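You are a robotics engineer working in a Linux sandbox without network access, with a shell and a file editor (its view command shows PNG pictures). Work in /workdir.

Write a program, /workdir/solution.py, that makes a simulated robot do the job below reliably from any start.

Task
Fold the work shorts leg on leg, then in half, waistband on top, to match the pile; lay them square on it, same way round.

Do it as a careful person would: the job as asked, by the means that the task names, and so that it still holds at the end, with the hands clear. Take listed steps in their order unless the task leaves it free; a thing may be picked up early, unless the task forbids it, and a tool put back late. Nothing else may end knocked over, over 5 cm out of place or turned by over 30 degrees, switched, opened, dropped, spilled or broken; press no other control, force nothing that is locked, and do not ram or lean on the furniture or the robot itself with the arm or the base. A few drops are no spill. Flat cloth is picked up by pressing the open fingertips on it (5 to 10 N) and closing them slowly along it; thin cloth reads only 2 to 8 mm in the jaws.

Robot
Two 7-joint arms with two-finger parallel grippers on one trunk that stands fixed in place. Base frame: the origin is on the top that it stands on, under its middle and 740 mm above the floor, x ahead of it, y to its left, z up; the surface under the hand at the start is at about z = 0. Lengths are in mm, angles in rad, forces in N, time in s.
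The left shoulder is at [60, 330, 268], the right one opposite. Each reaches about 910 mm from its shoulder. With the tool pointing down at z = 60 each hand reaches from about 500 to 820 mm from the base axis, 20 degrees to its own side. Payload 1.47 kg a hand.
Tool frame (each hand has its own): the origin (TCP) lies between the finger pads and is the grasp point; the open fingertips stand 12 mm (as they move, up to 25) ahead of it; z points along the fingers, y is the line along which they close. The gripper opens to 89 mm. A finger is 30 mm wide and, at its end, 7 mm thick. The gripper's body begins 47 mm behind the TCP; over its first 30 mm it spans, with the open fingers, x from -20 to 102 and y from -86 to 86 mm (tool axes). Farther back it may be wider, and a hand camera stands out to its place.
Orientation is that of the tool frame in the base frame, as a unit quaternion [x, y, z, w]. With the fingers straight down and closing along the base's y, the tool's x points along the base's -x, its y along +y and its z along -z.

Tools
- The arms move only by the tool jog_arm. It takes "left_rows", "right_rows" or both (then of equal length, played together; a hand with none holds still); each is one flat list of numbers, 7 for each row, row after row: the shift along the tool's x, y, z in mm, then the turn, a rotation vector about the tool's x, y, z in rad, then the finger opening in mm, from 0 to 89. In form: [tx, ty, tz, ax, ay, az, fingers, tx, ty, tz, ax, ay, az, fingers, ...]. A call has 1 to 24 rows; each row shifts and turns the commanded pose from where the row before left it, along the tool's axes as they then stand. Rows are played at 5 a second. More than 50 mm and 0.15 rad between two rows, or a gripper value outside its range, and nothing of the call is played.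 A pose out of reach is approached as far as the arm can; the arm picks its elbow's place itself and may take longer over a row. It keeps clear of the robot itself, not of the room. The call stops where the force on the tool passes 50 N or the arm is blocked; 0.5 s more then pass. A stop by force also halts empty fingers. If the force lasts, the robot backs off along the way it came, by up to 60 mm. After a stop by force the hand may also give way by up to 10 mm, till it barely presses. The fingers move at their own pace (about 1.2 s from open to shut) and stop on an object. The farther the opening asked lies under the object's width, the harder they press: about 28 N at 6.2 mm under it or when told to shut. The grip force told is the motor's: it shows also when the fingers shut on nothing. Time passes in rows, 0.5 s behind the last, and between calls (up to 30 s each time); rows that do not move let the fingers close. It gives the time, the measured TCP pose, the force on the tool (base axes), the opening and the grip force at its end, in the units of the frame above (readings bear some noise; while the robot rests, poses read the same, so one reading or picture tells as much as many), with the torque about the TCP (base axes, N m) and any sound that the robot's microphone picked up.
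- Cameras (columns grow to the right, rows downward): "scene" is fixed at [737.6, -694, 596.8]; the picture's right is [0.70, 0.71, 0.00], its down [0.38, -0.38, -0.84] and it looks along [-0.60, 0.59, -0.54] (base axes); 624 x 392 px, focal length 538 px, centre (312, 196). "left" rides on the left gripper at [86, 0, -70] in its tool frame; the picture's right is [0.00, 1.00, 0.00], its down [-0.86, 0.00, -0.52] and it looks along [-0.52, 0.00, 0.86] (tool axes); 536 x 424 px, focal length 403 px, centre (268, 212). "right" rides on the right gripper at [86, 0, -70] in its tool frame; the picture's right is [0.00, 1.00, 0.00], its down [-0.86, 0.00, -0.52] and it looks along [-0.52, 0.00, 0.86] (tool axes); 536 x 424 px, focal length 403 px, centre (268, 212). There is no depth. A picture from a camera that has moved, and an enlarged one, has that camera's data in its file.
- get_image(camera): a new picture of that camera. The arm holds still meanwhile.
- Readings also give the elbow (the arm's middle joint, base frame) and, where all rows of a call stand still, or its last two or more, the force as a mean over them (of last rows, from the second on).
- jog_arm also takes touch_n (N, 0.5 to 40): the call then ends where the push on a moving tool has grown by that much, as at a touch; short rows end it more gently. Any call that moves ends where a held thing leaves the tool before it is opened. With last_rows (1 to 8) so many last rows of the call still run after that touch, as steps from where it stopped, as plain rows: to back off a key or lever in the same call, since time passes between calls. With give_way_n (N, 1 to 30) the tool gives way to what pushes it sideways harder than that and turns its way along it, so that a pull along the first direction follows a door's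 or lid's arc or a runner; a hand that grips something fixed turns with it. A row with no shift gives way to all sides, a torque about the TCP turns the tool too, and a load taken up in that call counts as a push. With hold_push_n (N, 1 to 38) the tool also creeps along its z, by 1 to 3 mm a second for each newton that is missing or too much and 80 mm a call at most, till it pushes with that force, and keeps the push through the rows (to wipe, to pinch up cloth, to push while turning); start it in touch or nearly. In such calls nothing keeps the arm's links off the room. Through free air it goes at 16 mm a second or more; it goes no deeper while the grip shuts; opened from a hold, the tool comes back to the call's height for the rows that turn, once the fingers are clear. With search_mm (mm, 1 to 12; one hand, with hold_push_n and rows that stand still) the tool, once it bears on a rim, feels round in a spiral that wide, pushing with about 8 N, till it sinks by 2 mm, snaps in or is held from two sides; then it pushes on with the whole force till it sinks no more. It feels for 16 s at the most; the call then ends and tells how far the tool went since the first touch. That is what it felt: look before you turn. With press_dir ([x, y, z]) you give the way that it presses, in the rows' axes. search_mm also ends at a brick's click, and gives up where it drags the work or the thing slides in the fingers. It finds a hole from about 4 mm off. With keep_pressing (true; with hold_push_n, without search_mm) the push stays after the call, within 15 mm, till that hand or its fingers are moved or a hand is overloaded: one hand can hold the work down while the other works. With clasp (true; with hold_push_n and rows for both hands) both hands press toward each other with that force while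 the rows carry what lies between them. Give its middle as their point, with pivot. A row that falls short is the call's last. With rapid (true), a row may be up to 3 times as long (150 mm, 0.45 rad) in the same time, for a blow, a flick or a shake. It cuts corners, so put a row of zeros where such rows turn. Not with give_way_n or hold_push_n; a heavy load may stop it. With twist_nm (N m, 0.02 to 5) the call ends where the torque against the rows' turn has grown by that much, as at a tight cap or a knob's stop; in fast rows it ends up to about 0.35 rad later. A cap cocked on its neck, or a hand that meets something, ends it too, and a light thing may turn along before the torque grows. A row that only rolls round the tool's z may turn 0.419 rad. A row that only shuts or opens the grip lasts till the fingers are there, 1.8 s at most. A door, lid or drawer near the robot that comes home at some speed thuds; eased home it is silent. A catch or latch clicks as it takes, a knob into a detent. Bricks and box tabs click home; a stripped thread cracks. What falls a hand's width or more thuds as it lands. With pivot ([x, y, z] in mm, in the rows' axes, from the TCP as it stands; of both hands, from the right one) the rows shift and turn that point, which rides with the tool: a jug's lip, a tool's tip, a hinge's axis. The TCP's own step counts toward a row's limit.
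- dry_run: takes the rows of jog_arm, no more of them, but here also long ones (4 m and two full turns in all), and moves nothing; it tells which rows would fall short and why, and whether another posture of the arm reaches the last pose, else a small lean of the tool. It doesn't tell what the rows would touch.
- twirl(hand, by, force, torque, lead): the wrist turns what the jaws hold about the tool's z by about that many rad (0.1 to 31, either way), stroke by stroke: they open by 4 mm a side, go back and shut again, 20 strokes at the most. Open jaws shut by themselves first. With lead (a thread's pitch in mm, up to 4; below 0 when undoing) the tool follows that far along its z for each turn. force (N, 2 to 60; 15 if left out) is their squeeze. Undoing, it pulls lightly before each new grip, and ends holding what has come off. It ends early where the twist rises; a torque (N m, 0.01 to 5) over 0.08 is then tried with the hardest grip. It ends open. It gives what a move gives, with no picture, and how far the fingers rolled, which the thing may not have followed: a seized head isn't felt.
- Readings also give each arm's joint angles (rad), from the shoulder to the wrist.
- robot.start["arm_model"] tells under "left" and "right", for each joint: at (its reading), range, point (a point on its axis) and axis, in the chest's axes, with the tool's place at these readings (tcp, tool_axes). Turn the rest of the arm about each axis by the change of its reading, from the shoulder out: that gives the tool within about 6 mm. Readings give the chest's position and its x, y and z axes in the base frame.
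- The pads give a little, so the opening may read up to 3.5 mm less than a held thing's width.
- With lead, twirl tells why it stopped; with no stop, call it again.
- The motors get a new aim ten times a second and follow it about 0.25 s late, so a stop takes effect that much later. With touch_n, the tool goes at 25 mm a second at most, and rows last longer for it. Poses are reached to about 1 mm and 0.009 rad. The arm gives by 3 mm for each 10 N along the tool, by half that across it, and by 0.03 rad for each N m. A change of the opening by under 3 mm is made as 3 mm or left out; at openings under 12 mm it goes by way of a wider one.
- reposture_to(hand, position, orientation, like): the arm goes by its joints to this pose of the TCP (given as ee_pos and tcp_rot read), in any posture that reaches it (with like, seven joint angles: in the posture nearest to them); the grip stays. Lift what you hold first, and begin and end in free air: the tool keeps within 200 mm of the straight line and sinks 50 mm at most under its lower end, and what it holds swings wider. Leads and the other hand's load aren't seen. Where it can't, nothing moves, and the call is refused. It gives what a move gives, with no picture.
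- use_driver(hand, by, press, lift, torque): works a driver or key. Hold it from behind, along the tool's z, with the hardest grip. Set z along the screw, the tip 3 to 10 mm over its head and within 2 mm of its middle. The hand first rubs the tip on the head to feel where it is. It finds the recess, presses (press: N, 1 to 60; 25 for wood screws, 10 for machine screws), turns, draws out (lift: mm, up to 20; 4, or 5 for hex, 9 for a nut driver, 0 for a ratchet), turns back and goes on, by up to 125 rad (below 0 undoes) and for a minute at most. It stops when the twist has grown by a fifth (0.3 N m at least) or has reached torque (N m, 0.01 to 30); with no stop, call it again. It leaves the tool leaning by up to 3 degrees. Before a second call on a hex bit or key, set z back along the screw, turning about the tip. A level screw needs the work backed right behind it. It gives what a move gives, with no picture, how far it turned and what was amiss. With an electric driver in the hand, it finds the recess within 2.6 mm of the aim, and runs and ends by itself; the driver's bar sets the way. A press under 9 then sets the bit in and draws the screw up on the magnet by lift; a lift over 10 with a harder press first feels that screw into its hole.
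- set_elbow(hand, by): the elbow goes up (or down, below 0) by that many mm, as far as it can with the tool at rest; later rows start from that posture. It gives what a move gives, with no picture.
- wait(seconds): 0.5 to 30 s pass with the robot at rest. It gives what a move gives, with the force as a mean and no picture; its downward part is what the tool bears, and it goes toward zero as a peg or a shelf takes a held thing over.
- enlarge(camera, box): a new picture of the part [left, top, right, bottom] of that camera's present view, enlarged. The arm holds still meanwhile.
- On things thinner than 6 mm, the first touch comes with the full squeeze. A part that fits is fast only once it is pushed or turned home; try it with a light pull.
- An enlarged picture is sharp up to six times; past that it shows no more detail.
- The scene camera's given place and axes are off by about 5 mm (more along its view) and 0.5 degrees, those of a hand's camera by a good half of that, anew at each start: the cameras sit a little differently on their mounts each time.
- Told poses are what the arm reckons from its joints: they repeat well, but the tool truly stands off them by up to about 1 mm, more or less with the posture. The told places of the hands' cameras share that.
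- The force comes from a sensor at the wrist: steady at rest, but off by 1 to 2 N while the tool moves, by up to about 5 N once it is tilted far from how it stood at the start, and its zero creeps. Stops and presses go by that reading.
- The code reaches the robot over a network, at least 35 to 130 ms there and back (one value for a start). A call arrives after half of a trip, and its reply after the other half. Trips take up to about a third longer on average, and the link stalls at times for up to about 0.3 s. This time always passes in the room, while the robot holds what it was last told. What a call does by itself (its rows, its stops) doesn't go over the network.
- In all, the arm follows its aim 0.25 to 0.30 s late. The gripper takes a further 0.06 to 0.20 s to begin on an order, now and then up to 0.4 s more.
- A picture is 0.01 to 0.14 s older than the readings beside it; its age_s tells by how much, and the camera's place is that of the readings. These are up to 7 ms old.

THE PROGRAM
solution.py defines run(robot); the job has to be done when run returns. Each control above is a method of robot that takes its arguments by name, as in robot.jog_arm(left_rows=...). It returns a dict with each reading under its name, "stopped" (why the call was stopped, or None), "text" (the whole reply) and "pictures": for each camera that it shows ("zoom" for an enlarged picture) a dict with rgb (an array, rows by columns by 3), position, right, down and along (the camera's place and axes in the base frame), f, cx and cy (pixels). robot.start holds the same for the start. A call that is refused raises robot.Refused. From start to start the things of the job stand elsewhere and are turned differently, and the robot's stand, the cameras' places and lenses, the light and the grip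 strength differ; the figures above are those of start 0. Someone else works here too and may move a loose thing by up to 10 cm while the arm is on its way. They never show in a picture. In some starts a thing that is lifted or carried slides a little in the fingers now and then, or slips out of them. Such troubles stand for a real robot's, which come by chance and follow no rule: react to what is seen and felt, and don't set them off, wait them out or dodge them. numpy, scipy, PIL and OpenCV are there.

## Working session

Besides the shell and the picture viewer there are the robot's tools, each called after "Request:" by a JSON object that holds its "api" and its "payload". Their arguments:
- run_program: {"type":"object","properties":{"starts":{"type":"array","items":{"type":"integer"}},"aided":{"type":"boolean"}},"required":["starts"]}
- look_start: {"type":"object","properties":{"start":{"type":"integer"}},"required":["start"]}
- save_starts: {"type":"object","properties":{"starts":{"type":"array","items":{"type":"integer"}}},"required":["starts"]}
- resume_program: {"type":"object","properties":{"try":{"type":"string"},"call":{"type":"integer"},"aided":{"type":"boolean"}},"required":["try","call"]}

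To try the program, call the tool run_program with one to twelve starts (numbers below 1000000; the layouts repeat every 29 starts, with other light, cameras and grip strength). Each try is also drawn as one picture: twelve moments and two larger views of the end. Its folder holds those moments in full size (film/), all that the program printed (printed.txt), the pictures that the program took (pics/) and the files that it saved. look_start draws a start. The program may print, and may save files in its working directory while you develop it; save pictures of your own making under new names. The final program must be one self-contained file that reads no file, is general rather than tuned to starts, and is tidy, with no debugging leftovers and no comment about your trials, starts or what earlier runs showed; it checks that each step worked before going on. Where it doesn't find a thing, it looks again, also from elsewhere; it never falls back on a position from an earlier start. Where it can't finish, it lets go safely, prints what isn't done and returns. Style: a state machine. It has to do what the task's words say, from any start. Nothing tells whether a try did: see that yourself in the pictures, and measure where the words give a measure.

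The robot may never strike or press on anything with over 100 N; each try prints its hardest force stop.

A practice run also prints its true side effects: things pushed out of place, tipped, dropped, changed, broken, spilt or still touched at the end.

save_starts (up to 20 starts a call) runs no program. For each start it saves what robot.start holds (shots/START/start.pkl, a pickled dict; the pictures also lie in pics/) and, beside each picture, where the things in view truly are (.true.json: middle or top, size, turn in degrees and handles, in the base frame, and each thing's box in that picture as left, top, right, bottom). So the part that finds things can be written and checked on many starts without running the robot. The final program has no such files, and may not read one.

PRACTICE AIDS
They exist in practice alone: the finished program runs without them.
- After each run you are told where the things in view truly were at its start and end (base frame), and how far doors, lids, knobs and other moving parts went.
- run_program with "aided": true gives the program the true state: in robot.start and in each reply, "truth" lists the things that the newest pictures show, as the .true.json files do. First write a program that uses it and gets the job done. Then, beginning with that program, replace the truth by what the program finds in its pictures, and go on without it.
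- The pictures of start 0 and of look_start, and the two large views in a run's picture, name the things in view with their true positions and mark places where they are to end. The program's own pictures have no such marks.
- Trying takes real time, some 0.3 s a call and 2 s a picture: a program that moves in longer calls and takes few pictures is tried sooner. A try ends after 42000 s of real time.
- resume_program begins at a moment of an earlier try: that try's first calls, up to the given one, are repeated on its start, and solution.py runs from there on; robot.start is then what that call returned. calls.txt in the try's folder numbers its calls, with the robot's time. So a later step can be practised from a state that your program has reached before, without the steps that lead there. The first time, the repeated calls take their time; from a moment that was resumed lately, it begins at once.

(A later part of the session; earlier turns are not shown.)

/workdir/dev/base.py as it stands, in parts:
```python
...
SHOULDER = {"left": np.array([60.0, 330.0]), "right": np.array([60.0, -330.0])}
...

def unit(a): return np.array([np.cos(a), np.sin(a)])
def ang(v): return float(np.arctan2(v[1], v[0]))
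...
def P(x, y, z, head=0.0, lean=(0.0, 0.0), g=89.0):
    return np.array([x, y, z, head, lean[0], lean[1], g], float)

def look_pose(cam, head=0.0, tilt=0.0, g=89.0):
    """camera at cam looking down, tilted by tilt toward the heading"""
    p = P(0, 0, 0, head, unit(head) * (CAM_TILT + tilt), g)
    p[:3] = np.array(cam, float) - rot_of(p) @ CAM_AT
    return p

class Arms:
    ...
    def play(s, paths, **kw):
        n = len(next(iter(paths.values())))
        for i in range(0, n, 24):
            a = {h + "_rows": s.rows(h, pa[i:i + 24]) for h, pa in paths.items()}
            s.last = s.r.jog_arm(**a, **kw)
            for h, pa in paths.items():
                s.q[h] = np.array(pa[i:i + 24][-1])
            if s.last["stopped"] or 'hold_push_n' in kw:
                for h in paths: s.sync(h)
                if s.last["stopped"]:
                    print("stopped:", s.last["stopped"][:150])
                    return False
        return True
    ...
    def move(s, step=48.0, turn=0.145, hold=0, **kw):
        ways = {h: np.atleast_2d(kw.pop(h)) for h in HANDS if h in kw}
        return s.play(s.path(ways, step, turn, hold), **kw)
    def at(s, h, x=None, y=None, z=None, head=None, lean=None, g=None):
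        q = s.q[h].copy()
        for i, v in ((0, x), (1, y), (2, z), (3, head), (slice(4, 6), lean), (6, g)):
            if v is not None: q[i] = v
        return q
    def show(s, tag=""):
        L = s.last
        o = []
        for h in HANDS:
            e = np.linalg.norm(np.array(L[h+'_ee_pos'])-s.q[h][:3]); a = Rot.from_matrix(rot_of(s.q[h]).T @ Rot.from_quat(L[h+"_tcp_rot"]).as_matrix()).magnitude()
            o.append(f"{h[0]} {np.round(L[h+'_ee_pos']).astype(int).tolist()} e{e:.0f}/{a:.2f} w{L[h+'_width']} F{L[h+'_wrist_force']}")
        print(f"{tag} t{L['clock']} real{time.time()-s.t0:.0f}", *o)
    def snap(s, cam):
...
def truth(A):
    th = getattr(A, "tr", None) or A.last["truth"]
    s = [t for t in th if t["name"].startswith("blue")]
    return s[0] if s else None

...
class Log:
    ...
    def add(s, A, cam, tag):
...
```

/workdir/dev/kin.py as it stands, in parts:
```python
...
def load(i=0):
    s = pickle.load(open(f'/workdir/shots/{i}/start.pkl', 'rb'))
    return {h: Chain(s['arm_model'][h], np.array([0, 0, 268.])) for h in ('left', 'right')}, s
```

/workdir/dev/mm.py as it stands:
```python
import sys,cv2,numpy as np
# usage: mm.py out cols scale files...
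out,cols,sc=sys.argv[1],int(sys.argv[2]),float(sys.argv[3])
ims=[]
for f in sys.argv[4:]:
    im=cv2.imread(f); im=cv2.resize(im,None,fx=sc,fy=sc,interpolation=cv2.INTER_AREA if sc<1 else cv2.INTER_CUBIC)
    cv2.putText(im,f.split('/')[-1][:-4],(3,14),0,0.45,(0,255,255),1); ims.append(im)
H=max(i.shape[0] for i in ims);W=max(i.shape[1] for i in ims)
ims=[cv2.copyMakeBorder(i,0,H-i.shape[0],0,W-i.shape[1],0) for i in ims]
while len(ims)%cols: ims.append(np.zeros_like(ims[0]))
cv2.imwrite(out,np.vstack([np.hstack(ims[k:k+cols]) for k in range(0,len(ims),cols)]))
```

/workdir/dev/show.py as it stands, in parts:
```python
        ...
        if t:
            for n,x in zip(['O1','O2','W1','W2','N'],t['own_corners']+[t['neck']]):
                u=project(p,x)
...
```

Request:
{"api": "run_program", "payload": {"starts": [1,8,13,16,18,20], "aided": true}}

```text
start 1: the program ran to its end; ended at 32 s after 13 calls; force stops 0; side effects: work shorts is still touched; picture: runs/007_start1/film.png
truly, at the start (base frame, mm): blue work shorts middle [353.0, -201.0, 27.0], its own corners (two of the hem, then the upper outer ends) [[324.0, -150.0, 2.0], [288.0, -269.0, 1.0], [304.0, -214.0, 13.0], [269.0, -170.0, 1.0]], the middle of its top edge [282.0, -324.0, 34.0], 24% lying open; folded work shorts middle [372.0, 300.0, 24.0], turned 95.0 degrees; folded work shorts middle [391.0, 301.0, 8.0], turned 92.0 degrees
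truly, at the end (base frame, mm): blue work shorts middle [408.0, -160.0, 557.0], its own corners (two of the hem, then the upper outer ends) [[377.0, -145.0, 465.0], [394.0, -145.0, 378.0], [490.0, -170.0, 392.0], [295.0, -159.0, 447.0]], the middle of its top edge [374.0, -284.0, 490.0], 14% lying open; folded work shorts middle [372.0, 300.0, 24.0], turned 95.0 degrees
stopped: stopped in row 11 (right hand): the force on the tool changed by as much as was asked; the commanded pose now lies on the row's line, as far along as 
touch t13.9 real35 l [330, 400, 401] e1/0.00 w88.9 F[-0.3, 0.2, 0.2] r [451, -120, 24] e0/0.00 w60.0 F[0.0, 0.8, 2.1]
shut t23.1 real152 l [330, 400, 401] e1/0.00 w88.9 F[-0.2, 0.3, 0.2] r [452, -120, 28] e0/0.00 w8.4 F[1.2, -0.6, 7.1]
up t28.2 real213 l [400, 415, 438] e1/0.00 w88.9 F[-0.6, 0.8, -1.0] r [402, -131, 738] e3/0.01 w4.2 F[0.1, 0.4, -2.7]
turn t31.7 real248 l [400, 415, 439] e1/0.00 w88.9 F[-0.6, 0.9, -1.0] r [402, -130, 738] e3/0.01 w4.2 F[0.1, 0.5, -2.7]

start 8: the program ran to its end; ended at 28 s after 13 calls; force stops 0; side effects: work shorts is still touched; picture: runs/007_start8/film.png
truly, at the start (base frame, mm): blue work shorts middle [309.0, -142.0, 27.0], its own corners (two of the hem, then the upper outer ends) [[283.0, -90.0, 1.0], [243.0, -208.0, 1.0], [261.0, -153.0, 13.0], [227.0, -109.0, 1.0]], the middle of its top edge [235.0, -263.0, 33.0], 24% lying open; folded work shorts middle [299.0, 250.0, 24.0], turned 82.0 degrees; folded work shorts middle [316.0, 241.0, 8.0], turned 80.0 degrees
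truly, at the end (base frame, mm): blue work shorts middle [430.0, -101.0, 484.0], its own corners (two of the hem, then the upper outer ends) [[402.0, -161.0, 627.0], [393.0, -154.0, 175.0], [472.0, -102.0, 276.0], [373.0, -208.0, 576.0]], the middle of its top edge [501.0, -178.0, 454.0], 12% lying open
stopped: stopped in row 11 (right hand): the force on the tool changed by as much as was asked; the commanded pose now lies on the row's line, as far along as 
touch t14.4 real30 l [331, 400, 399] e1/0.00 w88.8 F[0.0, -0.3, 0.1] r [262, 32, 25] e0/0.00 w59.9 F[0.0, 0.1, 2.4]
shut t18.6 real89 l [331, 400, 399] e1/0.00 w88.8 F[0.0, -0.3, -0.2] r [262, 32, 29] e0/0.00 w12.7 F[1.4, -0.1, 7.2]
up t23.9 real153 l [401, 416, 437] e1/0.01 w88.8 F[0.1, -0.2, -0.3] r [400, -134, 736] e5/0.01 w7.6 F[-0.4, -0.7, -1.0]
turn t27.5 real201 l [401, 416, 437] e1/0.01 w88.8 F[0.0, 0.1, -0.3] r [401, -133, 736] e5/0.01 w6.5 F[-0.3, -0.8, -0.8]

start 13: the program ran to its end; ended at 32 s after 13 calls; force stops 0; side effects: work shorts is still touched; picture: runs/007_start13/film.png
truly, at the start (base frame, mm): blue work shorts middle [388.0, -71.0, 27.0], its own corners (two of the hem, then the upper outer ends) [[352.0, -26.0, 2.0], [336.0, -149.0, 1.0], [343.0, -92.0, 13.0], [301.0, -54.0, 1.0]], the middle of its top edge [339.0, -205.0, 34.0], 24% lying open
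truly, at the end (base frame, mm): blue work shorts middle [414.0, -153.0, 418.0], its own corners (two of the hem, then the upper outer ends) [[371.0, -105.0, 214.0], [484.0, -148.0, 525.0], [443.0, -197.0, 263.0], [330.0, -83.0, 219.0]], the middle of its top edge [366.0, -237.0, 294.0], 12% lying open
stopped: stopped in row 11 (right hand): the force on the tool changed by as much as was asked; the commanded pose now lies on the row's line, as far along as 
touch t13.7 real33 l [330, 399, 401] e1/0.00 w88.8 F[0.1, 0.0, 0.2] r [520, -110, 25] e0/0.00 w60.0 F[0.0, -0.3, 1.5]
shut t22.9 real150 l [330, 399, 401] e1/0.00 w88.8 F[-0.1, 0.0, 0.3] r [520, -108, 28] e0/0.00 w6.4 F[-0.7, 1.9, 7.8]
up t27.9 real206 l [400, 416, 438] e1/0.01 w88.8 F[0.1, -0.6, -0.1] r [401, -128, 737] e4/0.01 w3.7 F[0.1, 0.3, -2.4]
turn t31.5 real233 l [400, 416, 438] e1/0.01 w88.8 F[0.1, -0.9, -0.1] r [402, -128, 737] e4/0.01 w3.7 F[-0.1, 0.3, -2.2]

start 16: the program ran to its end; ended at 32 s after 13 calls; force stops 0; side effects: work shorts is still touched; picture: runs/007_start16/film.png
truly, at the start (base frame, mm): blue work shorts middle [367.0, -228.0, 27.0], its own corners (two of the hem, then the upper outer ends) [[312.0, -209.0, 2.0], [364.0, -322.0, 1.0], [339.0, -270.0, 13.0], [284.0, -260.0, 1.0]], the middle of its top edge [397.0, -367.0, 34.0], 24% lying open
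truly, at the end (base frame, mm): blue work shorts middle [419.0, -160.0, 497.0], its own corners (two of the hem, then the upper outer ends) [[451.0, -139.0, 537.0], [457.0, -158.0, 496.0], [383.0, -230.0, 279.0], [449.0, -148.0, 282.0]], the middle of its top edge [357.0, -64.0, 320.0], 10% lying open; folded work shorts middle [363.0, 285.0, 24.0], turned 79.0 degrees
stopped: stopped in row 11 (right hand): the force on the tool changed by as much as was asked; the commanded pose now lies on the row's line, as far along as 
touch t13.7 real31 l [331, 400, 399] e1/0.00 w88.8 F[-0.2, -0.1, -0.1] r [479, -146, 26] e0/0.00 w60.1 F[0.2, 0.0, 1.0]
shut t23.3 real162 l [331, 400, 399] e1/0.00 w88.8 F[-0.2, -0.1, 0.0] r [480, -146, 29] e0/0.00 w8.8 F[-1.0, -0.2, 6.8]
up t28.3 real219 l [400, 416, 437] e1/0.00 w88.8 F[0.2, 0.1, -0.3] r [401, -130, 737] e3/0.01 w7.5 F[-0.3, 0.4, -2.5]
turn t31.8 real255 l [400, 416, 437] e1/0.00 w88.8 F[0.2, 0.2, -0.2] r [401, -130, 737] e3/0.00 w7.5 F[0.0, 0.3, -2.4]

start 18: the program ran to its end; ended at 28 s after 13 calls; force stops 0; side effects: work shorts is still touched; picture: runs/007_start18/film.png
truly, at the start (base frame, mm): blue work shorts middle [385.0, -166.0, 27.0], its own corners (two of the hem, then the upper outer ends) [[337.0, -134.0, 1.0], [359.0, -257.0, 1.0], [348.0, -200.0, 13.0], [297.0, -177.0, 1.0]], the middle of its top edge [379.0, -308.0, 34.0], 24% lying open; folded work shorts middle [307.0, 305.0, 24.0], turned 109.0 degrees; folded work shorts middle [329.0, 300.0, 8.0], turned 106.0 degrees
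truly, at the end (base frame, mm): blue work shorts middle [403.0, -161.0, 469.0], its own corners (two of the hem, then the upper outer ends) [[343.0, -205.0, 151.0], [471.0, -223.0, 525.0], [390.0, -219.0, 666.0], [341.0, -94.0, 313.0]], the middle of its top edge [345.0, -149.0, 488.0], 11% lying open; folded work shorts middle [307.0, 305.0, 24.0], turned 109.0 degrees
stopped: stopped in row 12 (right hand): the force on the tool changed by as much as was asked; the commanded pose now lies on the row's line, as far along as 
touch t14.8 real51 l [330, 400, 398] e2/0.00 w88.8 F[0.0, 0.1, -0.3] r [395, -300, 23] e0/0.00 w60.0 F[-0.2, 0.1, 2.0]
shut t19.2 real119 l [330, 400, 398] e2/0.00 w88.8 F[-0.1, 0.0, -0.3] r [398, -300, 27] e0/0.00 w8.1 F[1.1, 0.4, 8.3]
up t24.4 real194 l [400, 416, 436] e1/0.00 w88.8 F[-0.6, -0.1, -0.3] r [401, -130, 738] e2/0.00 w7.1 F[0.4, -0.2, -2.6]
turn t28.0 real229 l [400, 416, 436] e1/0.00 w88.8 F[-0.6, -0.1, -0.2] r [401, -130, 738] e2/0.01 w6.9 F[0.3, -0.2, -2.4]

start 20: the program ran to its end; ended at 28 s after 13 calls; force stops 0; side effects: work shorts is still touched; picture: runs/007_start20/film.png
truly, at the start (base frame, mm): blue work shorts middle [350.0, -166.0, 27.0], its own corners (two of the hem, then the upper outer ends) [[321.0, -115.0, 2.0], [285.0, -234.0, 1.0], [301.0, -179.0, 13.0], [266.0, -134.0, 1.0]], the middle of its top edge [278.0, -289.0, 33.0], 24% lying open; folded work shorts middle [286.0, 250.0, 24.0], turned 89.0 degrees; folded work shorts middle [306.0, 250.0, 8.0], turned 86.0 degrees
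truly, at the end (base frame, mm): blue work shorts middle [414.0, -157.0, 528.0], its own corners (two of the hem, then the upper outer ends) [[342.0, -196.0, 273.0], [435.0, -155.0, 304.0], [438.0, -172.0, 565.0], [473.0, -128.0, 525.0]], the middle of its top edge [455.0, -71.0, 684.0], 12% lying open
stopped: stopped in row 9 (right hand): the force on the tool changed by as much as was asked; the commanded pose now lies on the row's line, as far along as t
touch t14.4 real49 l [330, 400, 399] e1/0.01 w88.8 F[0.2, -0.1, 0.0] r [368, -270, 36] e0/0.00 w60.1 F[1.0, 0.1, 2.2]
shut t18.8 real126 l [330, 400, 399] e1/0.01 w88.8 F[-0.2, 0.0, 0.1] r [368, -271, 34] e0/0.00 w10.4 F[0.2, -0.7, 6.9]
up t23.9 real199 l [400, 416, 437] e1/0.01 w88.8 F[-0.3, -0.5, -0.6] r [401, -129, 737] e3/0.00 w5.2 F[0.2, -0.5, -3.1]
turn t27.6 real234 l [400, 416, 437] e0/0.01 w88.8 F[-0.2, -0.4, -0.6] r [401, -129, 737] e3/0.00 w5.2 F[0.1, -0.3, -2.7]
```

```bash
cd /workdir; python3 dev/show.py 5 0.55 all runs/007_start{1,8,13,16,18,20}
```

```text
(no output)
```

View /workdir/dev/a.png

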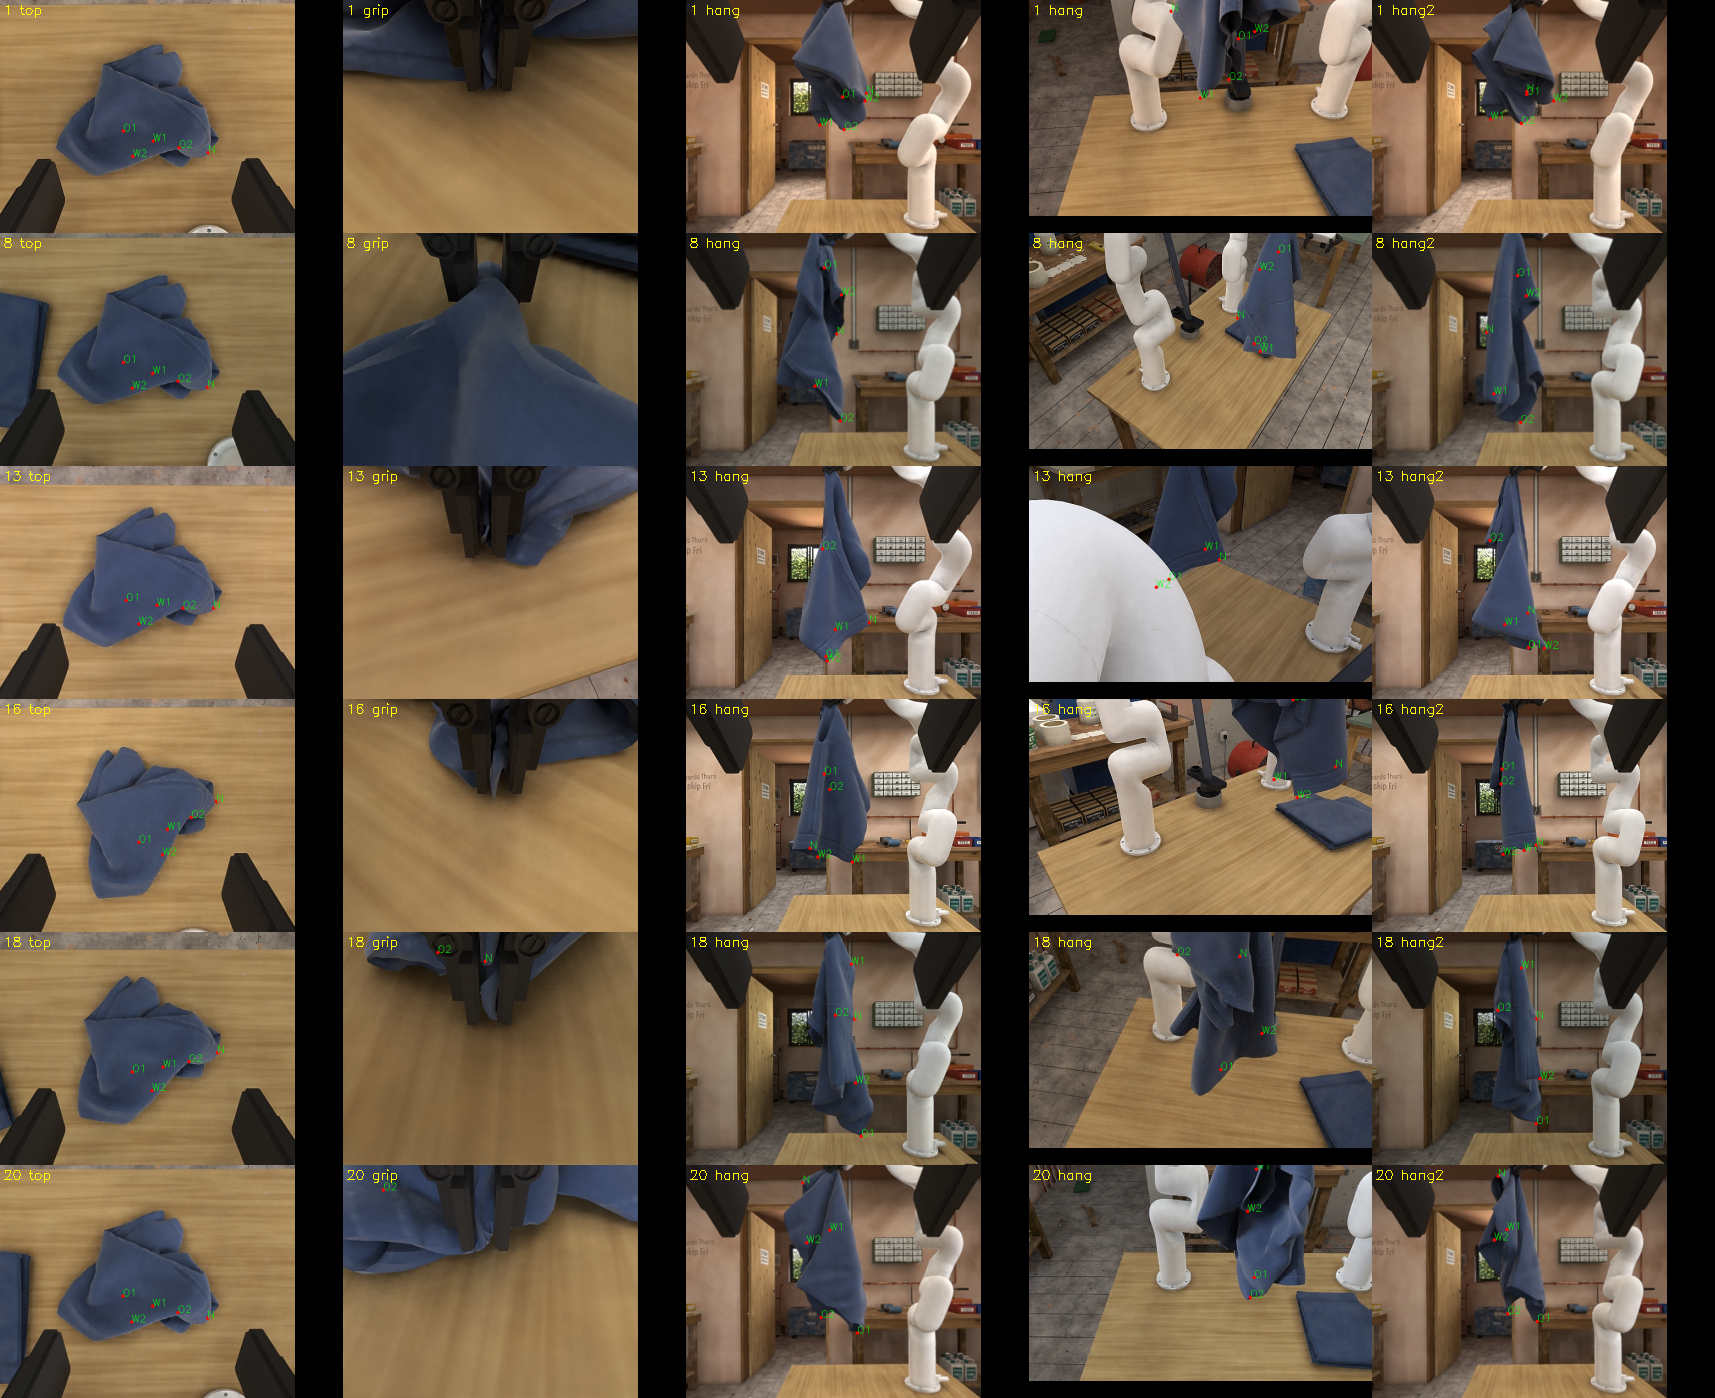

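```bash
cd /workdir; python3 - <<'E'
import pickle,cv2,numpy as np
ims=[]
for i in (1,8,13,16,18,20):
    for it in pickle.load(open(f'runs/007_start{i}/log.pkl','rb')):
        if it['tag'].startswith('hang') and it['pic']['rgb'].shape[0]==424:
            im=it['pic']['rgb'][::-1,::-1,::-1][:380,170:370]
            im=(255*(im/255.)**0.6).astype(np.uint8)
            ims.append(cv2.resize(im,None,fx=1.4,fy=1.4,interpolation=cv2.INTER_CUBIC))
cv2.imwrite('dev/a.png',np.vstack([np.hstack(ims[:6]),np.hstack(ims[6:])]))
E
```

```text
(no output)
```

View /workdir/dev/a.png

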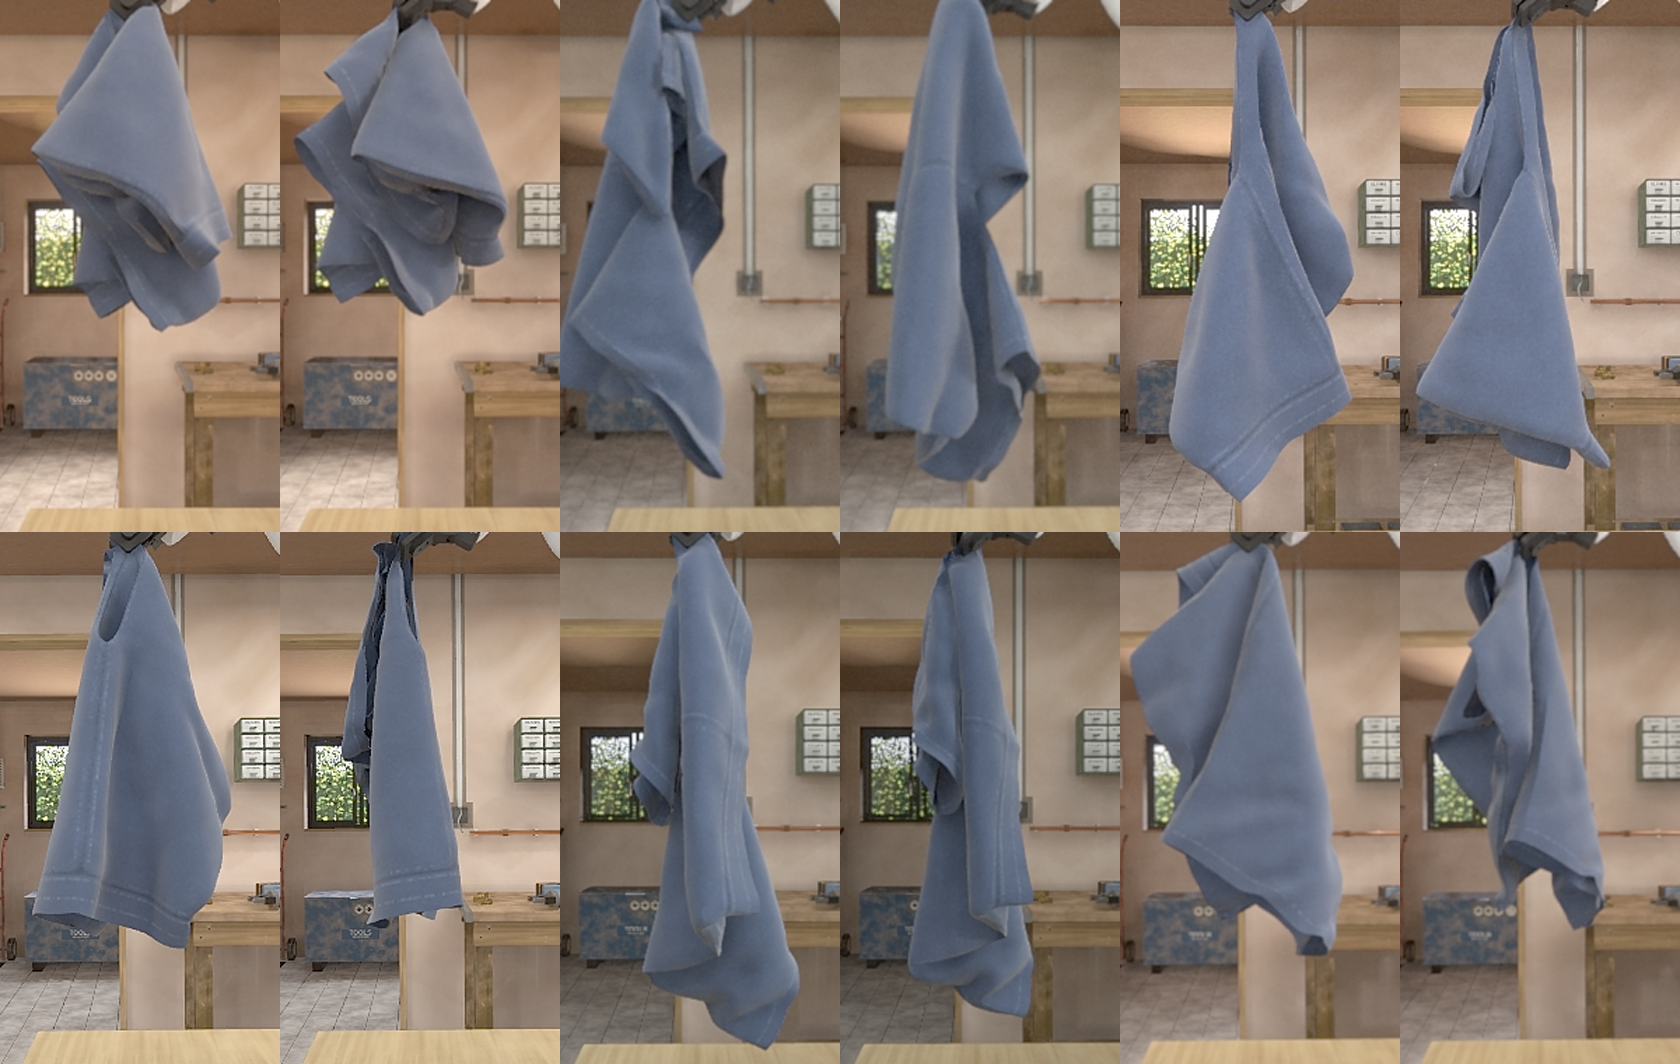

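```bash
cd /workdir
cat > dev/e5.py <<'E'
def kp(A, L, cam, tag):
    L.add(A, cam, tag); T = truth(A)
    k = dict(zip(["O1", "O2", "W1", "W2", "N"], np.array(T["own_corners"] + [T["neck"]])))
    print(tag, {n: v.astype(int).tolist() for n, v in k.items()})
    return k
def side_grab(A, h, p, d, lean=1.1, g=80):
    d = np.array(d, float); d /= np.linalg.norm(d)
    hd = ang(-d)
    pre = P(p[0] - d[0] * 110, p[1] - d[1] * 110, p[2], hd, d * lean, g)
    A.move(**{h: [pre]}); A.move(**{h: [P(*p, hd, d * lean, g)]}, step=25)
    A.move(**{h: A.at(h, g=0)}); A.show("grab")
def run(robot):
    A = Arms(robot); L = Log()
    k = kp(A, L, "left", "a")
    side_grab(A, "left", k["W2"] + [0, 0, 25], [0.1, -1])
    L.add(A, "left", "grip")
    A.move(left=P(430, 100, 600, 1.0, (0.4, -0.5), 0), right=A.at("right", y=-250, z=650))
    A.move(right=A.at("right", g=89))
    A.move(left=P(400, 130, 800, 0.0, (1.0, -0.2), 0), right=look_pose([400, -520, 430], -1.57, -1.57), hold=4); A.show("up")
    for hd in (0.0, 0.8, 1.6, -0.8):
        A.move(left=A.at("left", head=hd), hold=3)
        k = kp(A, L, "right", "h%.1f" % hd)
E
cat dev/base.py dev/e5.py > solution.py
```

```text
(no output)
```

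Request:
{"api": "resume_program", "payload": {"try": "runs/007_start16", "call": 13, "aided": true}}

```text
start 16: the program ran to its end; ended at 62 s after 17 calls; force stops 0; side effects: work shorts is still touched; picture: runs/008_start16/film.png
truly, at the start (base frame, mm): blue work shorts middle [367.0, -228.0, 27.0], its own corners (two of the hem, then the upper outer ends) [[312.0, -209.0, 2.0], [364.0, -322.0, 1.0], [339.0, -270.0, 13.0], [284.0, -260.0, 1.0]], the middle of its top edge [397.0, -367.0, 34.0], 24% lying open
truly, at the end (base frame, mm): blue work shorts middle [375.0, 152.0, 528.0], its own corners (two of the hem, then the upper outer ends) [[416.0, 136.0, 338.0], [325.0, 216.0, 204.0], [420.0, 49.0, 548.0], [434.0, 117.0, 784.0]], the middle of its top edge [424.0, 123.0, 733.0], 12% lying open
a {'O1': [451, -140, 537], 'O2': [457, -158, 496], 'W1': [382, -230, 279], 'W2': [449, -149, 282], 'N': [357, -64, 320]}
grab t39.3 real59 l [449, -150, 307] e1/0.00 w4.4 F[0.1, 0.1, 0.0] r [401, -130, 737] e0/0.00 w7.5 F[-0.1, 0.3, -2.5]
up t50.8 real156 l [402, 130, 800] e2/0.00 w4.4 F[-0.4, -0.3, -2.6] r [401, -416, 468] e1/0.00 w88.8 F[0.0, 0.6, 0.3]
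h0.0 {'O1': [410, 111, 340], 'O2': [337, 201, 201], 'W1': [414, 30, 542], 'W2': [438, 122, 786], 'N': [419, 104, 728]}
h0.8 {'O1': [414, 91, 349], 'O2': [331, 183, 205], 'W1': [404, 5, 551], 'W2': [437, 129, 783], 'N': [417, 83, 734]}
h1.6 {'O1': [433, 90, 368], 'O2': [320, 156, 218], 'W1': [431, 6, 560], 'W2': [434, 131, 778], 'N': [426, 79, 745]}
h-0.8 {'O1': [416, 136, 338], 'O2': [326, 216, 204], 'W1': [420, 49, 548], 'W2': [434, 117, 784], 'N': [424, 123, 733]}
```

```bash
cd /workdir; python3 dev/show.py 3 0.9 all $(ls -d runs/* | tail -1)
```

```text
(no output)
```

View /workdir/dev/a.png

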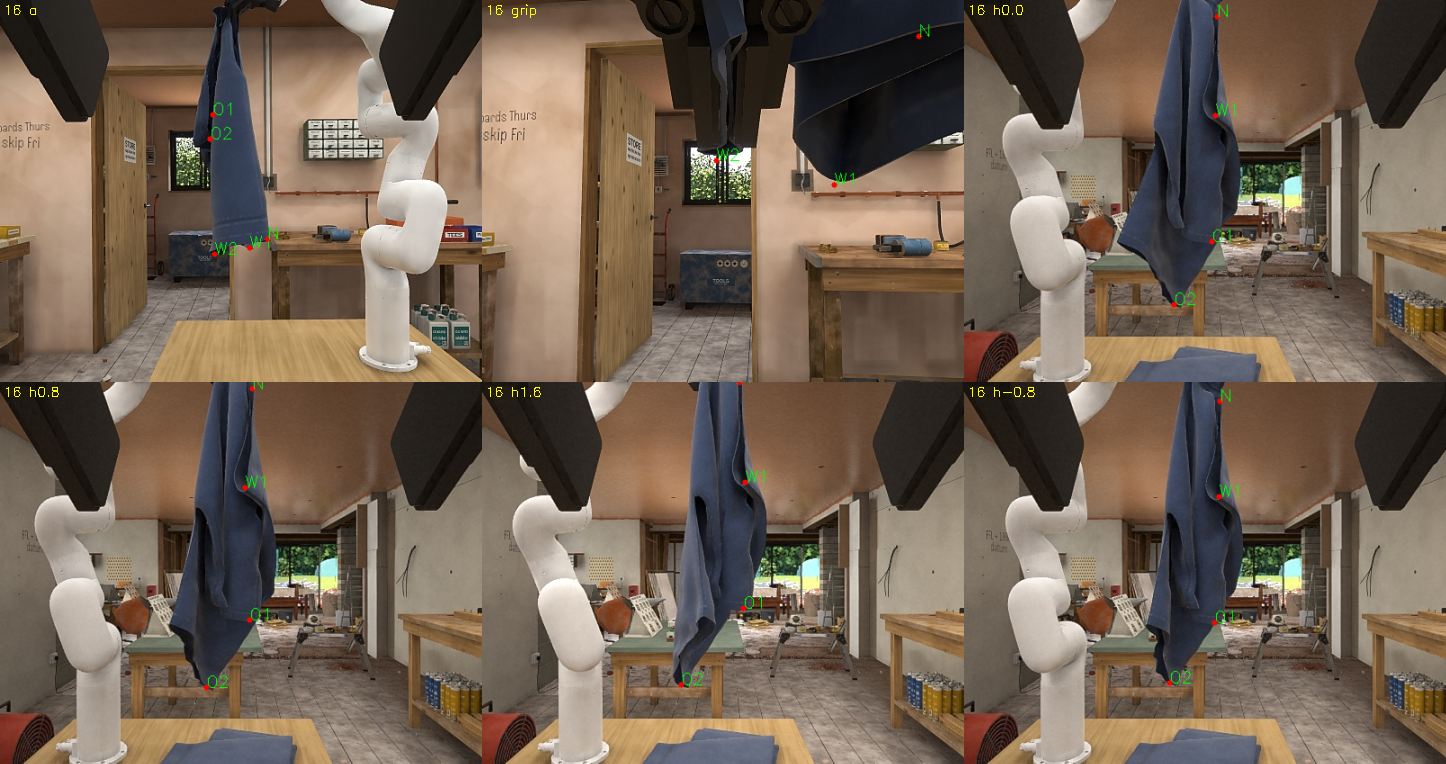

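```bash
cd /workdir; python3 - <<'E'
import cv2
im=cv2.imread('runs/008_start16/film.png'); cv2.imwrite('dev/a.png',im[400:])
E
```

```text
(no output)
```

View /workdir/dev/a.png

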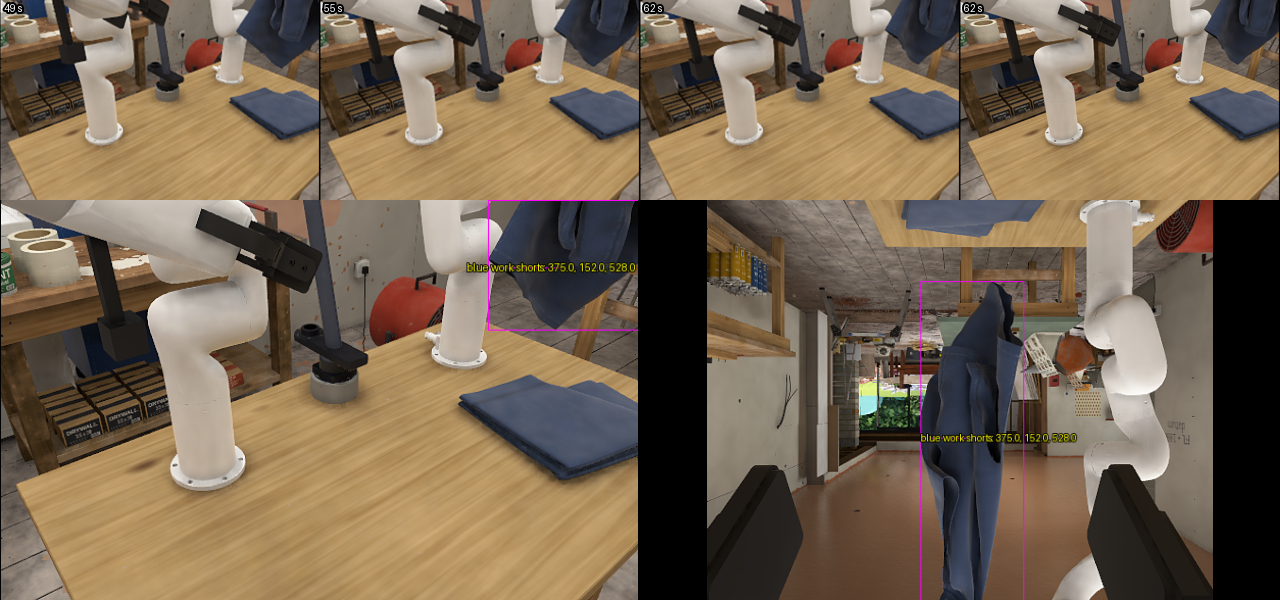

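```bash
cd /workdir; python3 - <<'E'
s=open('dev/base.py').read()
s=s.replace('''                    print("stopped:", s.last["stopped"][:150])''','''                    if "touch_n" not in kw: say("stopped:", s.last["stopped"][:150])''')
s=s.replace('''print(f"{tag} t{''','''say(f"{tag} t{''')
s=s.replace('def unit(a)','''def say(*a):
    with open("say.txt", "a") as f: print(*a, file=f)
def unit(a)''',1)
s+='''
def kp(A, L, cam, tag):
    L.add(A, cam, tag); T = truth(A)
    k = dict(zip(["Oa", "Ob", "Wb", "Wa", "N", "c"], np.array(T["own_corners"] + [T["neck"], T["centre"]])))
    say(tag, T["lies_open"], {n: v.astype(int).tolist() for n, v in k.items()})
    return k

def pinch2(A, spots, g=56.0, push=7.0, zt=45):
    """spots: hand -> (xy, head, lean)"""
    A.move(**{h: [P(*s[0], 130, s[1], s[2], g), P(*s[0], zt, s[1], s[2], g)] for h, s in spots.items()})
    A.move(**{h: A.at(h, z=5) for h in spots}, step=5, touch_n=3); A.show("touch")
    gs = [g, g] + list(np.arange(g - 7, 13, -7)) + [0, 0]
    A.play({h: [A.at(h, g=v) for v in gs] for h in spots}, hold_push_n=push); A.show("shut")

def reach_lean(h, xy, z=0):
    d = np.array(xy[:2]) - SHOULDER[h]; r = np.linalg.norm(d)
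    need = max((r - 660) / 250, 0) + max(z - 400, 0) / 400 + (max(z - 250, 0) * max(r - 400, 0)) / 2e5
    return d / r * min(need, 1.3)
def near_head(h, xy, hd, period=np.pi):
    az = ang(np.array(xy[:2]) - SHOULDER[h])
    return az + (hd - az + period / 2) % period - period / 2
def H(A, h, p, head=None, g=None):
    return P(*p, A.q[h][3] if head is None else head, reach_lean(h, p, p[2]), A.q[h][6] if g is None else g)
'''
open('dev/base.py','w').write(s)
s=open('dev/show.py').read().replace("['O1','O2','W1','W2','N']","['Oa','Ob','Wb','Wa','N']")
open('dev/show.py','w').write(s)
E
cat > dev/e6.py <<'E'
def top(A, L, tag, y=-150):
    A.move(left=[H(A, "left", [A.q["left"][0], A.q["left"][1], 250], g=89), P(350, 400, 400, 0.0)], right=[H(A, "right", [A.q["right"][0], A.q["right"][1], 250], g=89), look_pose([400, y, 780])])
    return kp(A, L, "right", tag)
def two(A, L, k, names, dist, y0, tag, zh, xend=230):
    a, b = sorted(names, key=lambda n: -k[n][1])
    sp = {}
    for h, n in (("left", a), ("right", b)):
        d = k["c"][:2] - k[n][:2]; d /= np.linalg.norm(d)
        xy = k[n][:2] + d * 22
        sp[h] = (xy, near_head(h, xy, ang(d)), reach_lean(h, xy))
    if np.linalg.norm(sp["left"][0] - sp["right"][0]) < 230:
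        pinch2(A, {"left": sp["left"]})
        A.move(left=[A.at("left", z=90), H(A, "left", [350, sp["right"][0][1] + 250, 90])], right=[A.q["right"], A.at("right", y=-400)])
        k = kp(A, L, "right", tag + "mid")
        d = k["c"][:2] - k[b][:2]; d /= np.linalg.norm(d); xy = k[b][:2] + d * 22
        pinch2(A, {"right": (xy, near_head("right", xy, ang(d)), reach_lean("right", xy))})
    else:
        pinch2(A, sp)
    A.move(left=A.at("left", z=120), right=A.at("right", z=120))
    w = dist - 90
    A.move(left=H(A, "left", [450, y0 + w / 2, zh], 0.0), right=H(A, "right", [450, y0 - w / 2, zh], 0.0), hold=3); A.show("up")
    for i in range(10):
        f = np.array(A.last["right_mean force"])[1] - np.array(A.last["left_mean force"])[1]
        say("w", w, "f", f / 2)
        if f / 2 > 3: break
        w += 15
        A.move(left=A.at("left", y=y0 + w / 2), right=A.at("right", y=y0 - w / 2), hold=2)
    kp(A, L, "scene", tag + "hang")
    W = lambda s: [H(A, s[0], [x, y0 + s[1] * w / 2, z]) for x, z in ((660, zh - 80), (660, 200), (560, 70), (xend, 45), (xend, 30))]
    A.move(left=W(("left", 1)), right=W(("right", -1)), step=35); A.show("laid")
    A.move(left=A.at("left", g=40), right=A.at("right", g=40))
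    return top(A, L, tag, y0)
def run(robot):
    A = Arms(robot); L = Log()
    T = truth(A)
    c = np.array(T["centre"][:2]); a = ang(np.array(T["neck"][:2]) - c) - np.radians(-120)
    key = {381: 0, 359: 1, 372: 2, 435: 3, 389: 4, 385: 5}[int(robot.start["left_ee_pos"][0])]
    pts = [(475, -262), (490, -215), (490, -215), (475, -262), (300, -30), (300, -325)]
    d = np.array(pts[key]) - [353, -201]
    xy = c + np.array([[np.cos(a), -np.sin(a)], [np.sin(a), np.cos(a)]]) @ d
    A.move(right=P(c[0], c[1], 300), left=P(330, 400, 400, 0.0))
    pinch2(A, {"right": (xy, near_head("right", xy, ang(xy - c)), (0, 0))}, zt=60)
    A.move(right=[A.at("right", z=300), H(A, "right", [370, 30, 640], 0.0), H(A, "right", [370, 30, 520], 0.0), H(A, "right", [370, -420, 60], 0.0)], step=40)
    A.move(right=A.at("right", g=89))
    k = top(A, L, "drag")
    if key in (0, 1, 2):
        k = two(A, L, k, ["Wa", "Wb"], 380, -100, "WW", 560)
        k = two(A, L, k, ["Wa", "Wb"], 380, -100, "WW2", 560)
    else:
        k = two(A, L, k, ["Oa", "Ob"], 560, -100, "OO", 560)
        k = two(A, L, k, ["Oa", "Wa"], 480, -100, "OW", 600)
E
cat dev/base.py dev/e6.py > solution.py
```

```text
(no output)
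```

Request:
{"api": "run_program", "payload": {"starts": [17,23,13,27,18,11], "aided": true}}

```text
start 17: the program crashed; ended at 62 s after 19 calls; force stops 0; side effects: work shorts is still touched; picture: runs/009_start17/film.png
truly, at the start (base frame, mm): blue work shorts middle [288.0, -98.0, 27.0], its own corners (two of the hem, then the upper outer ends) [[255.0, -51.0, 2.0], [230.0, -172.0, 1.0], [241.0, -116.0, 13.0], [202.0, -75.0, 1.0]], the middle of its top edge [230.0, -228.0, 34.0], 24% lying open; folded work shorts middle [317.0, 421.0, 24.0], turned 91.0 degrees; folded work shorts middle [336.0, 423.0, 8.0], turned 88.0 degrees
truly, at the end (base frame, mm): blue work shorts middle [472.0, 83.0, 202.0], its own corners (two of the hem, then the upper outer ends) [[543.0, 131.0, 78.0], [476.0, 19.0, 1.0], [427.0, 112.0, 164.0], [422.0, 62.0, 474.0]], the middle of its top edge [450.0, 91.0, 359.0], 12% lying open
Traceback (most recent call last):
  File "solution.py", line 217, in run
    k = two(A, L, k, ["Wa", "Wb"], 380, -100, "WW", 560)
  File "solution.py", line 193, in two
    f = np.array(A.last["right_mean force"])[1] - np.array(A.last["left_mean force"])[1]
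                 ~~~~~~^^^^^^^^^^^^^^^^^^^^
KeyError: 'right_mean force'

start 23: the program crashed; ended at 100 s after 45 calls; force stops 1, the hardest at 66 N; side effects: none; picture: runs/009_start23/film.png
truly, at the start (base frame, mm): blue work shorts middle [327.0, -39.0, 27.0], its own corners (two of the hem, then the upper outer ends) [[276.0, -11.0, 2.0], [307.0, -131.0, 1.0], [292.0, -76.0, 13.0], [239.0, -56.0, 1.0]], the middle of its top edge [331.0, -181.0, 33.0], 24% lying open; folded work shorts middle [301.0, 391.0, 24.0], turned 101.0 degrees; folded work shorts middle [318.0, 389.0, 8.0], turned 98.0 degrees
truly, at the end (base frame, mm): blue work shorts middle [428.0, 101.0, 26.0], its own corners (two of the hem, then the upper outer ends) [[484.0, 83.0, 2.0], [518.0, 66.0, 6.0], [296.0, 127.0, 7.0], [340.0, 138.0, 8.0]], the middle of its top edge [313.0, 197.0, 10.0], 21% lying open
Traceback (most recent call last):
  File "solution.py", line 218, in run
    k = two(A, L, k, ["Wa", "Wb"], 380, -100, "WW2", 560)
  File "solution.py", line 193, in two
    f = np.array(A.last["right_mean force"])[1] - np.array(A.last["left_mean force"])[1]
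                 ~~~~~~^^^^^^^^^^^^^^^^^^^^
KeyError: 'right_mean force'

start 13: the program ran to its end; ended at 132 s after 51 calls; force stops 1, the hardest at 58 N; side effects: none; picture: runs/009_start13/film.png
truly, at the start (base frame, mm): blue work shorts middle [388.0, -71.0, 27.0], its own corners (two of the hem, then the upper outer ends) [[352.0, -26.0, 2.0], [336.0, -149.0, 1.0], [343.0, -92.0, 13.0], [301.0, -54.0, 1.0]], the middle of its top edge [339.0, -205.0, 34.0], 24% lying open
truly, at the end (base frame, mm): blue work shorts middle [440.0, -97.0, -2.0], its own corners (two of the hem, then the upper outer ends) [[625.0, -344.0, -93.0], [617.0, -72.0, -20.0], [196.0, 69.0, 27.0], [232.0, -271.0, 5.0]], the middle of its top edge [221.0, -77.0, 2.0], 66% lying open; folded work shorts middle [365.0, 448.0, 24.0], turned 105.0 degrees; folded work shorts middle [384.0, 445.0, 8.0], turned 102.0 degrees

start 27: the program crashed; ended at 99 s after 36 calls; force stops 0; side effects: work shorts is still touched; picture: runs/009_start27/film.png
truly, at the start (base frame, mm): blue work shorts middle [375.0, -10.0, 27.0], its own corners (two of the hem, then the upper outer ends) [[350.0, 43.0, 2.0], [306.0, -75.0, 1.0], [326.0, -20.0, 13.0], [294.0, 27.0, 1.0]], the middle of its top edge [297.0, -129.0, 33.0], 24% lying open; folded work shorts middle [322.0, 342.0, 24.0], turned 98.0 degrees; folded work shorts middle [340.0, 341.0, 8.0], turned 95.0 degrees
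truly, at the end (base frame, mm): blue work shorts middle [357.0, 145.0, 70.0], its own corners (two of the hem, then the upper outer ends) [[365.0, 263.0, 52.0], [183.0, -142.0, 8.0], [388.0, 103.0, 5.0], [375.0, 288.0, 251.0]], the middle of its top edge [381.0, 242.0, 126.0], 24% lying open; folded work shorts middle [316.0, 367.0, 24.0], turned 88.0 degrees; folded work shorts middle [335.0, 362.0, 8.0], turned 87.0 degrees
Traceback (most recent call last):
  File "solution.py", line 221, in run
    k = two(A, L, k, ["Oa", "Wa"], 480, -100, "OW", 600)
  File "solution.py", line 193, in two
    f = np.array(A.last["right_mean force"])[1] - np.array(A.last["left_mean force"])[1]
                 ~~~~~~^^^^^^^^^^^^^^^^^^^^
KeyError: 'right_mean force'

start 18: the program ran to its end; ended at 108 s after 36 calls; force stops 0; side effects: none; picture: runs/009_start18/film.png
truly, at the start (base frame, mm): blue work shorts middle [385.0, -166.0, 27.0], its own corners (two of the hem, then the upper outer ends) [[337.0, -134.0, 1.0], [359.0, -257.0, 1.0], [348.0, -200.0, 13.0], [297.0, -177.0, 1.0]], the middle of its top edge [379.0, -308.0, 34.0], 24% lying open; folded work shorts middle [307.0, 305.0, 24.0], turned 109.0 degrees; folded work shorts middle [329.0, 300.0, 8.0], turned 106.0 degrees
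truly, at the end (base frame, mm): blue work shorts middle [379.0, -118.0, 11.0], its own corners (two of the hem, then the upper outer ends) [[256.0, 109.0, 2.0], [641.0, -17.0, -27.0], [514.0, -289.0, 4.0], [221.0, -274.0, 9.0]], the middle of its top edge [393.0, -292.0, 2.0], 46% lying open; folded work shorts middle [294.0, 328.0, 24.0], turned 89.0 degrees; folded work shorts middle [310.0, 311.0, 8.0], turned 94.0 degrees

start 11: the program crashed; ended at 120 s after 45 calls; force stops 0; side effects: work shorts is still touched; picture: runs/009_start11/film.png
truly, at the start (base frame, mm): blue work shorts middle [318.0, -52.0, 27.0], its own corners (two of the hem, then the upper outer ends) [[274.0, -16.0, 2.0], [283.0, -140.0, 1.0], [278.0, -83.0, 13.0], [230.0, -54.0, 1.0]], the middle of its top edge [297.0, -193.0, 34.0], 24% lying open; folded work shorts middle [321.0, 357.0, 24.0], turned 73.0 degrees; folded work shorts middle [331.0, 342.0, 8.0], turned 70.0 degrees
truly, at the end (base frame, mm): blue work shorts middle [438.0, 1.0, 196.0], its own corners (two of the hem, then the upper outer ends) [[407.0, 66.0, 2.0], [425.0, -72.0, 104.0], [488.0, -33.0, 95.0], [432.0, -54.0, 347.0]], the middle of its top edge [520.0, 20.0, 235.0], 12% lying open; folded work shorts middle [312.0, 377.0, 24.0], turned 61.0 degrees; folded work shorts middle [321.0, 351.0, 8.0], turned 66.0 degrees
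Traceback (most recent call last):
  File "solution.py", line 221, in run
    k = two(A, L, k, ["Oa", "Wa"], 480, -100, "OW", 600)
  File "solution.py", line 193, in two
    f = np.array(A.last["right_mean force"])[1] - np.array(A.last["left_mean force"])[1]
                 ~~~~~~^^^^^^^^^^^^^^^^^^^^
KeyError: 'right_mean force'
```

```bash
cd /workdir; python3 dev/show.py 5 0.6 drag,WW,WW2,OO,OW,WWhang,WW2hang,OOhang,OWhang runs/009_start{17,23,13,27,18,11}
```

```text
(no output)
```

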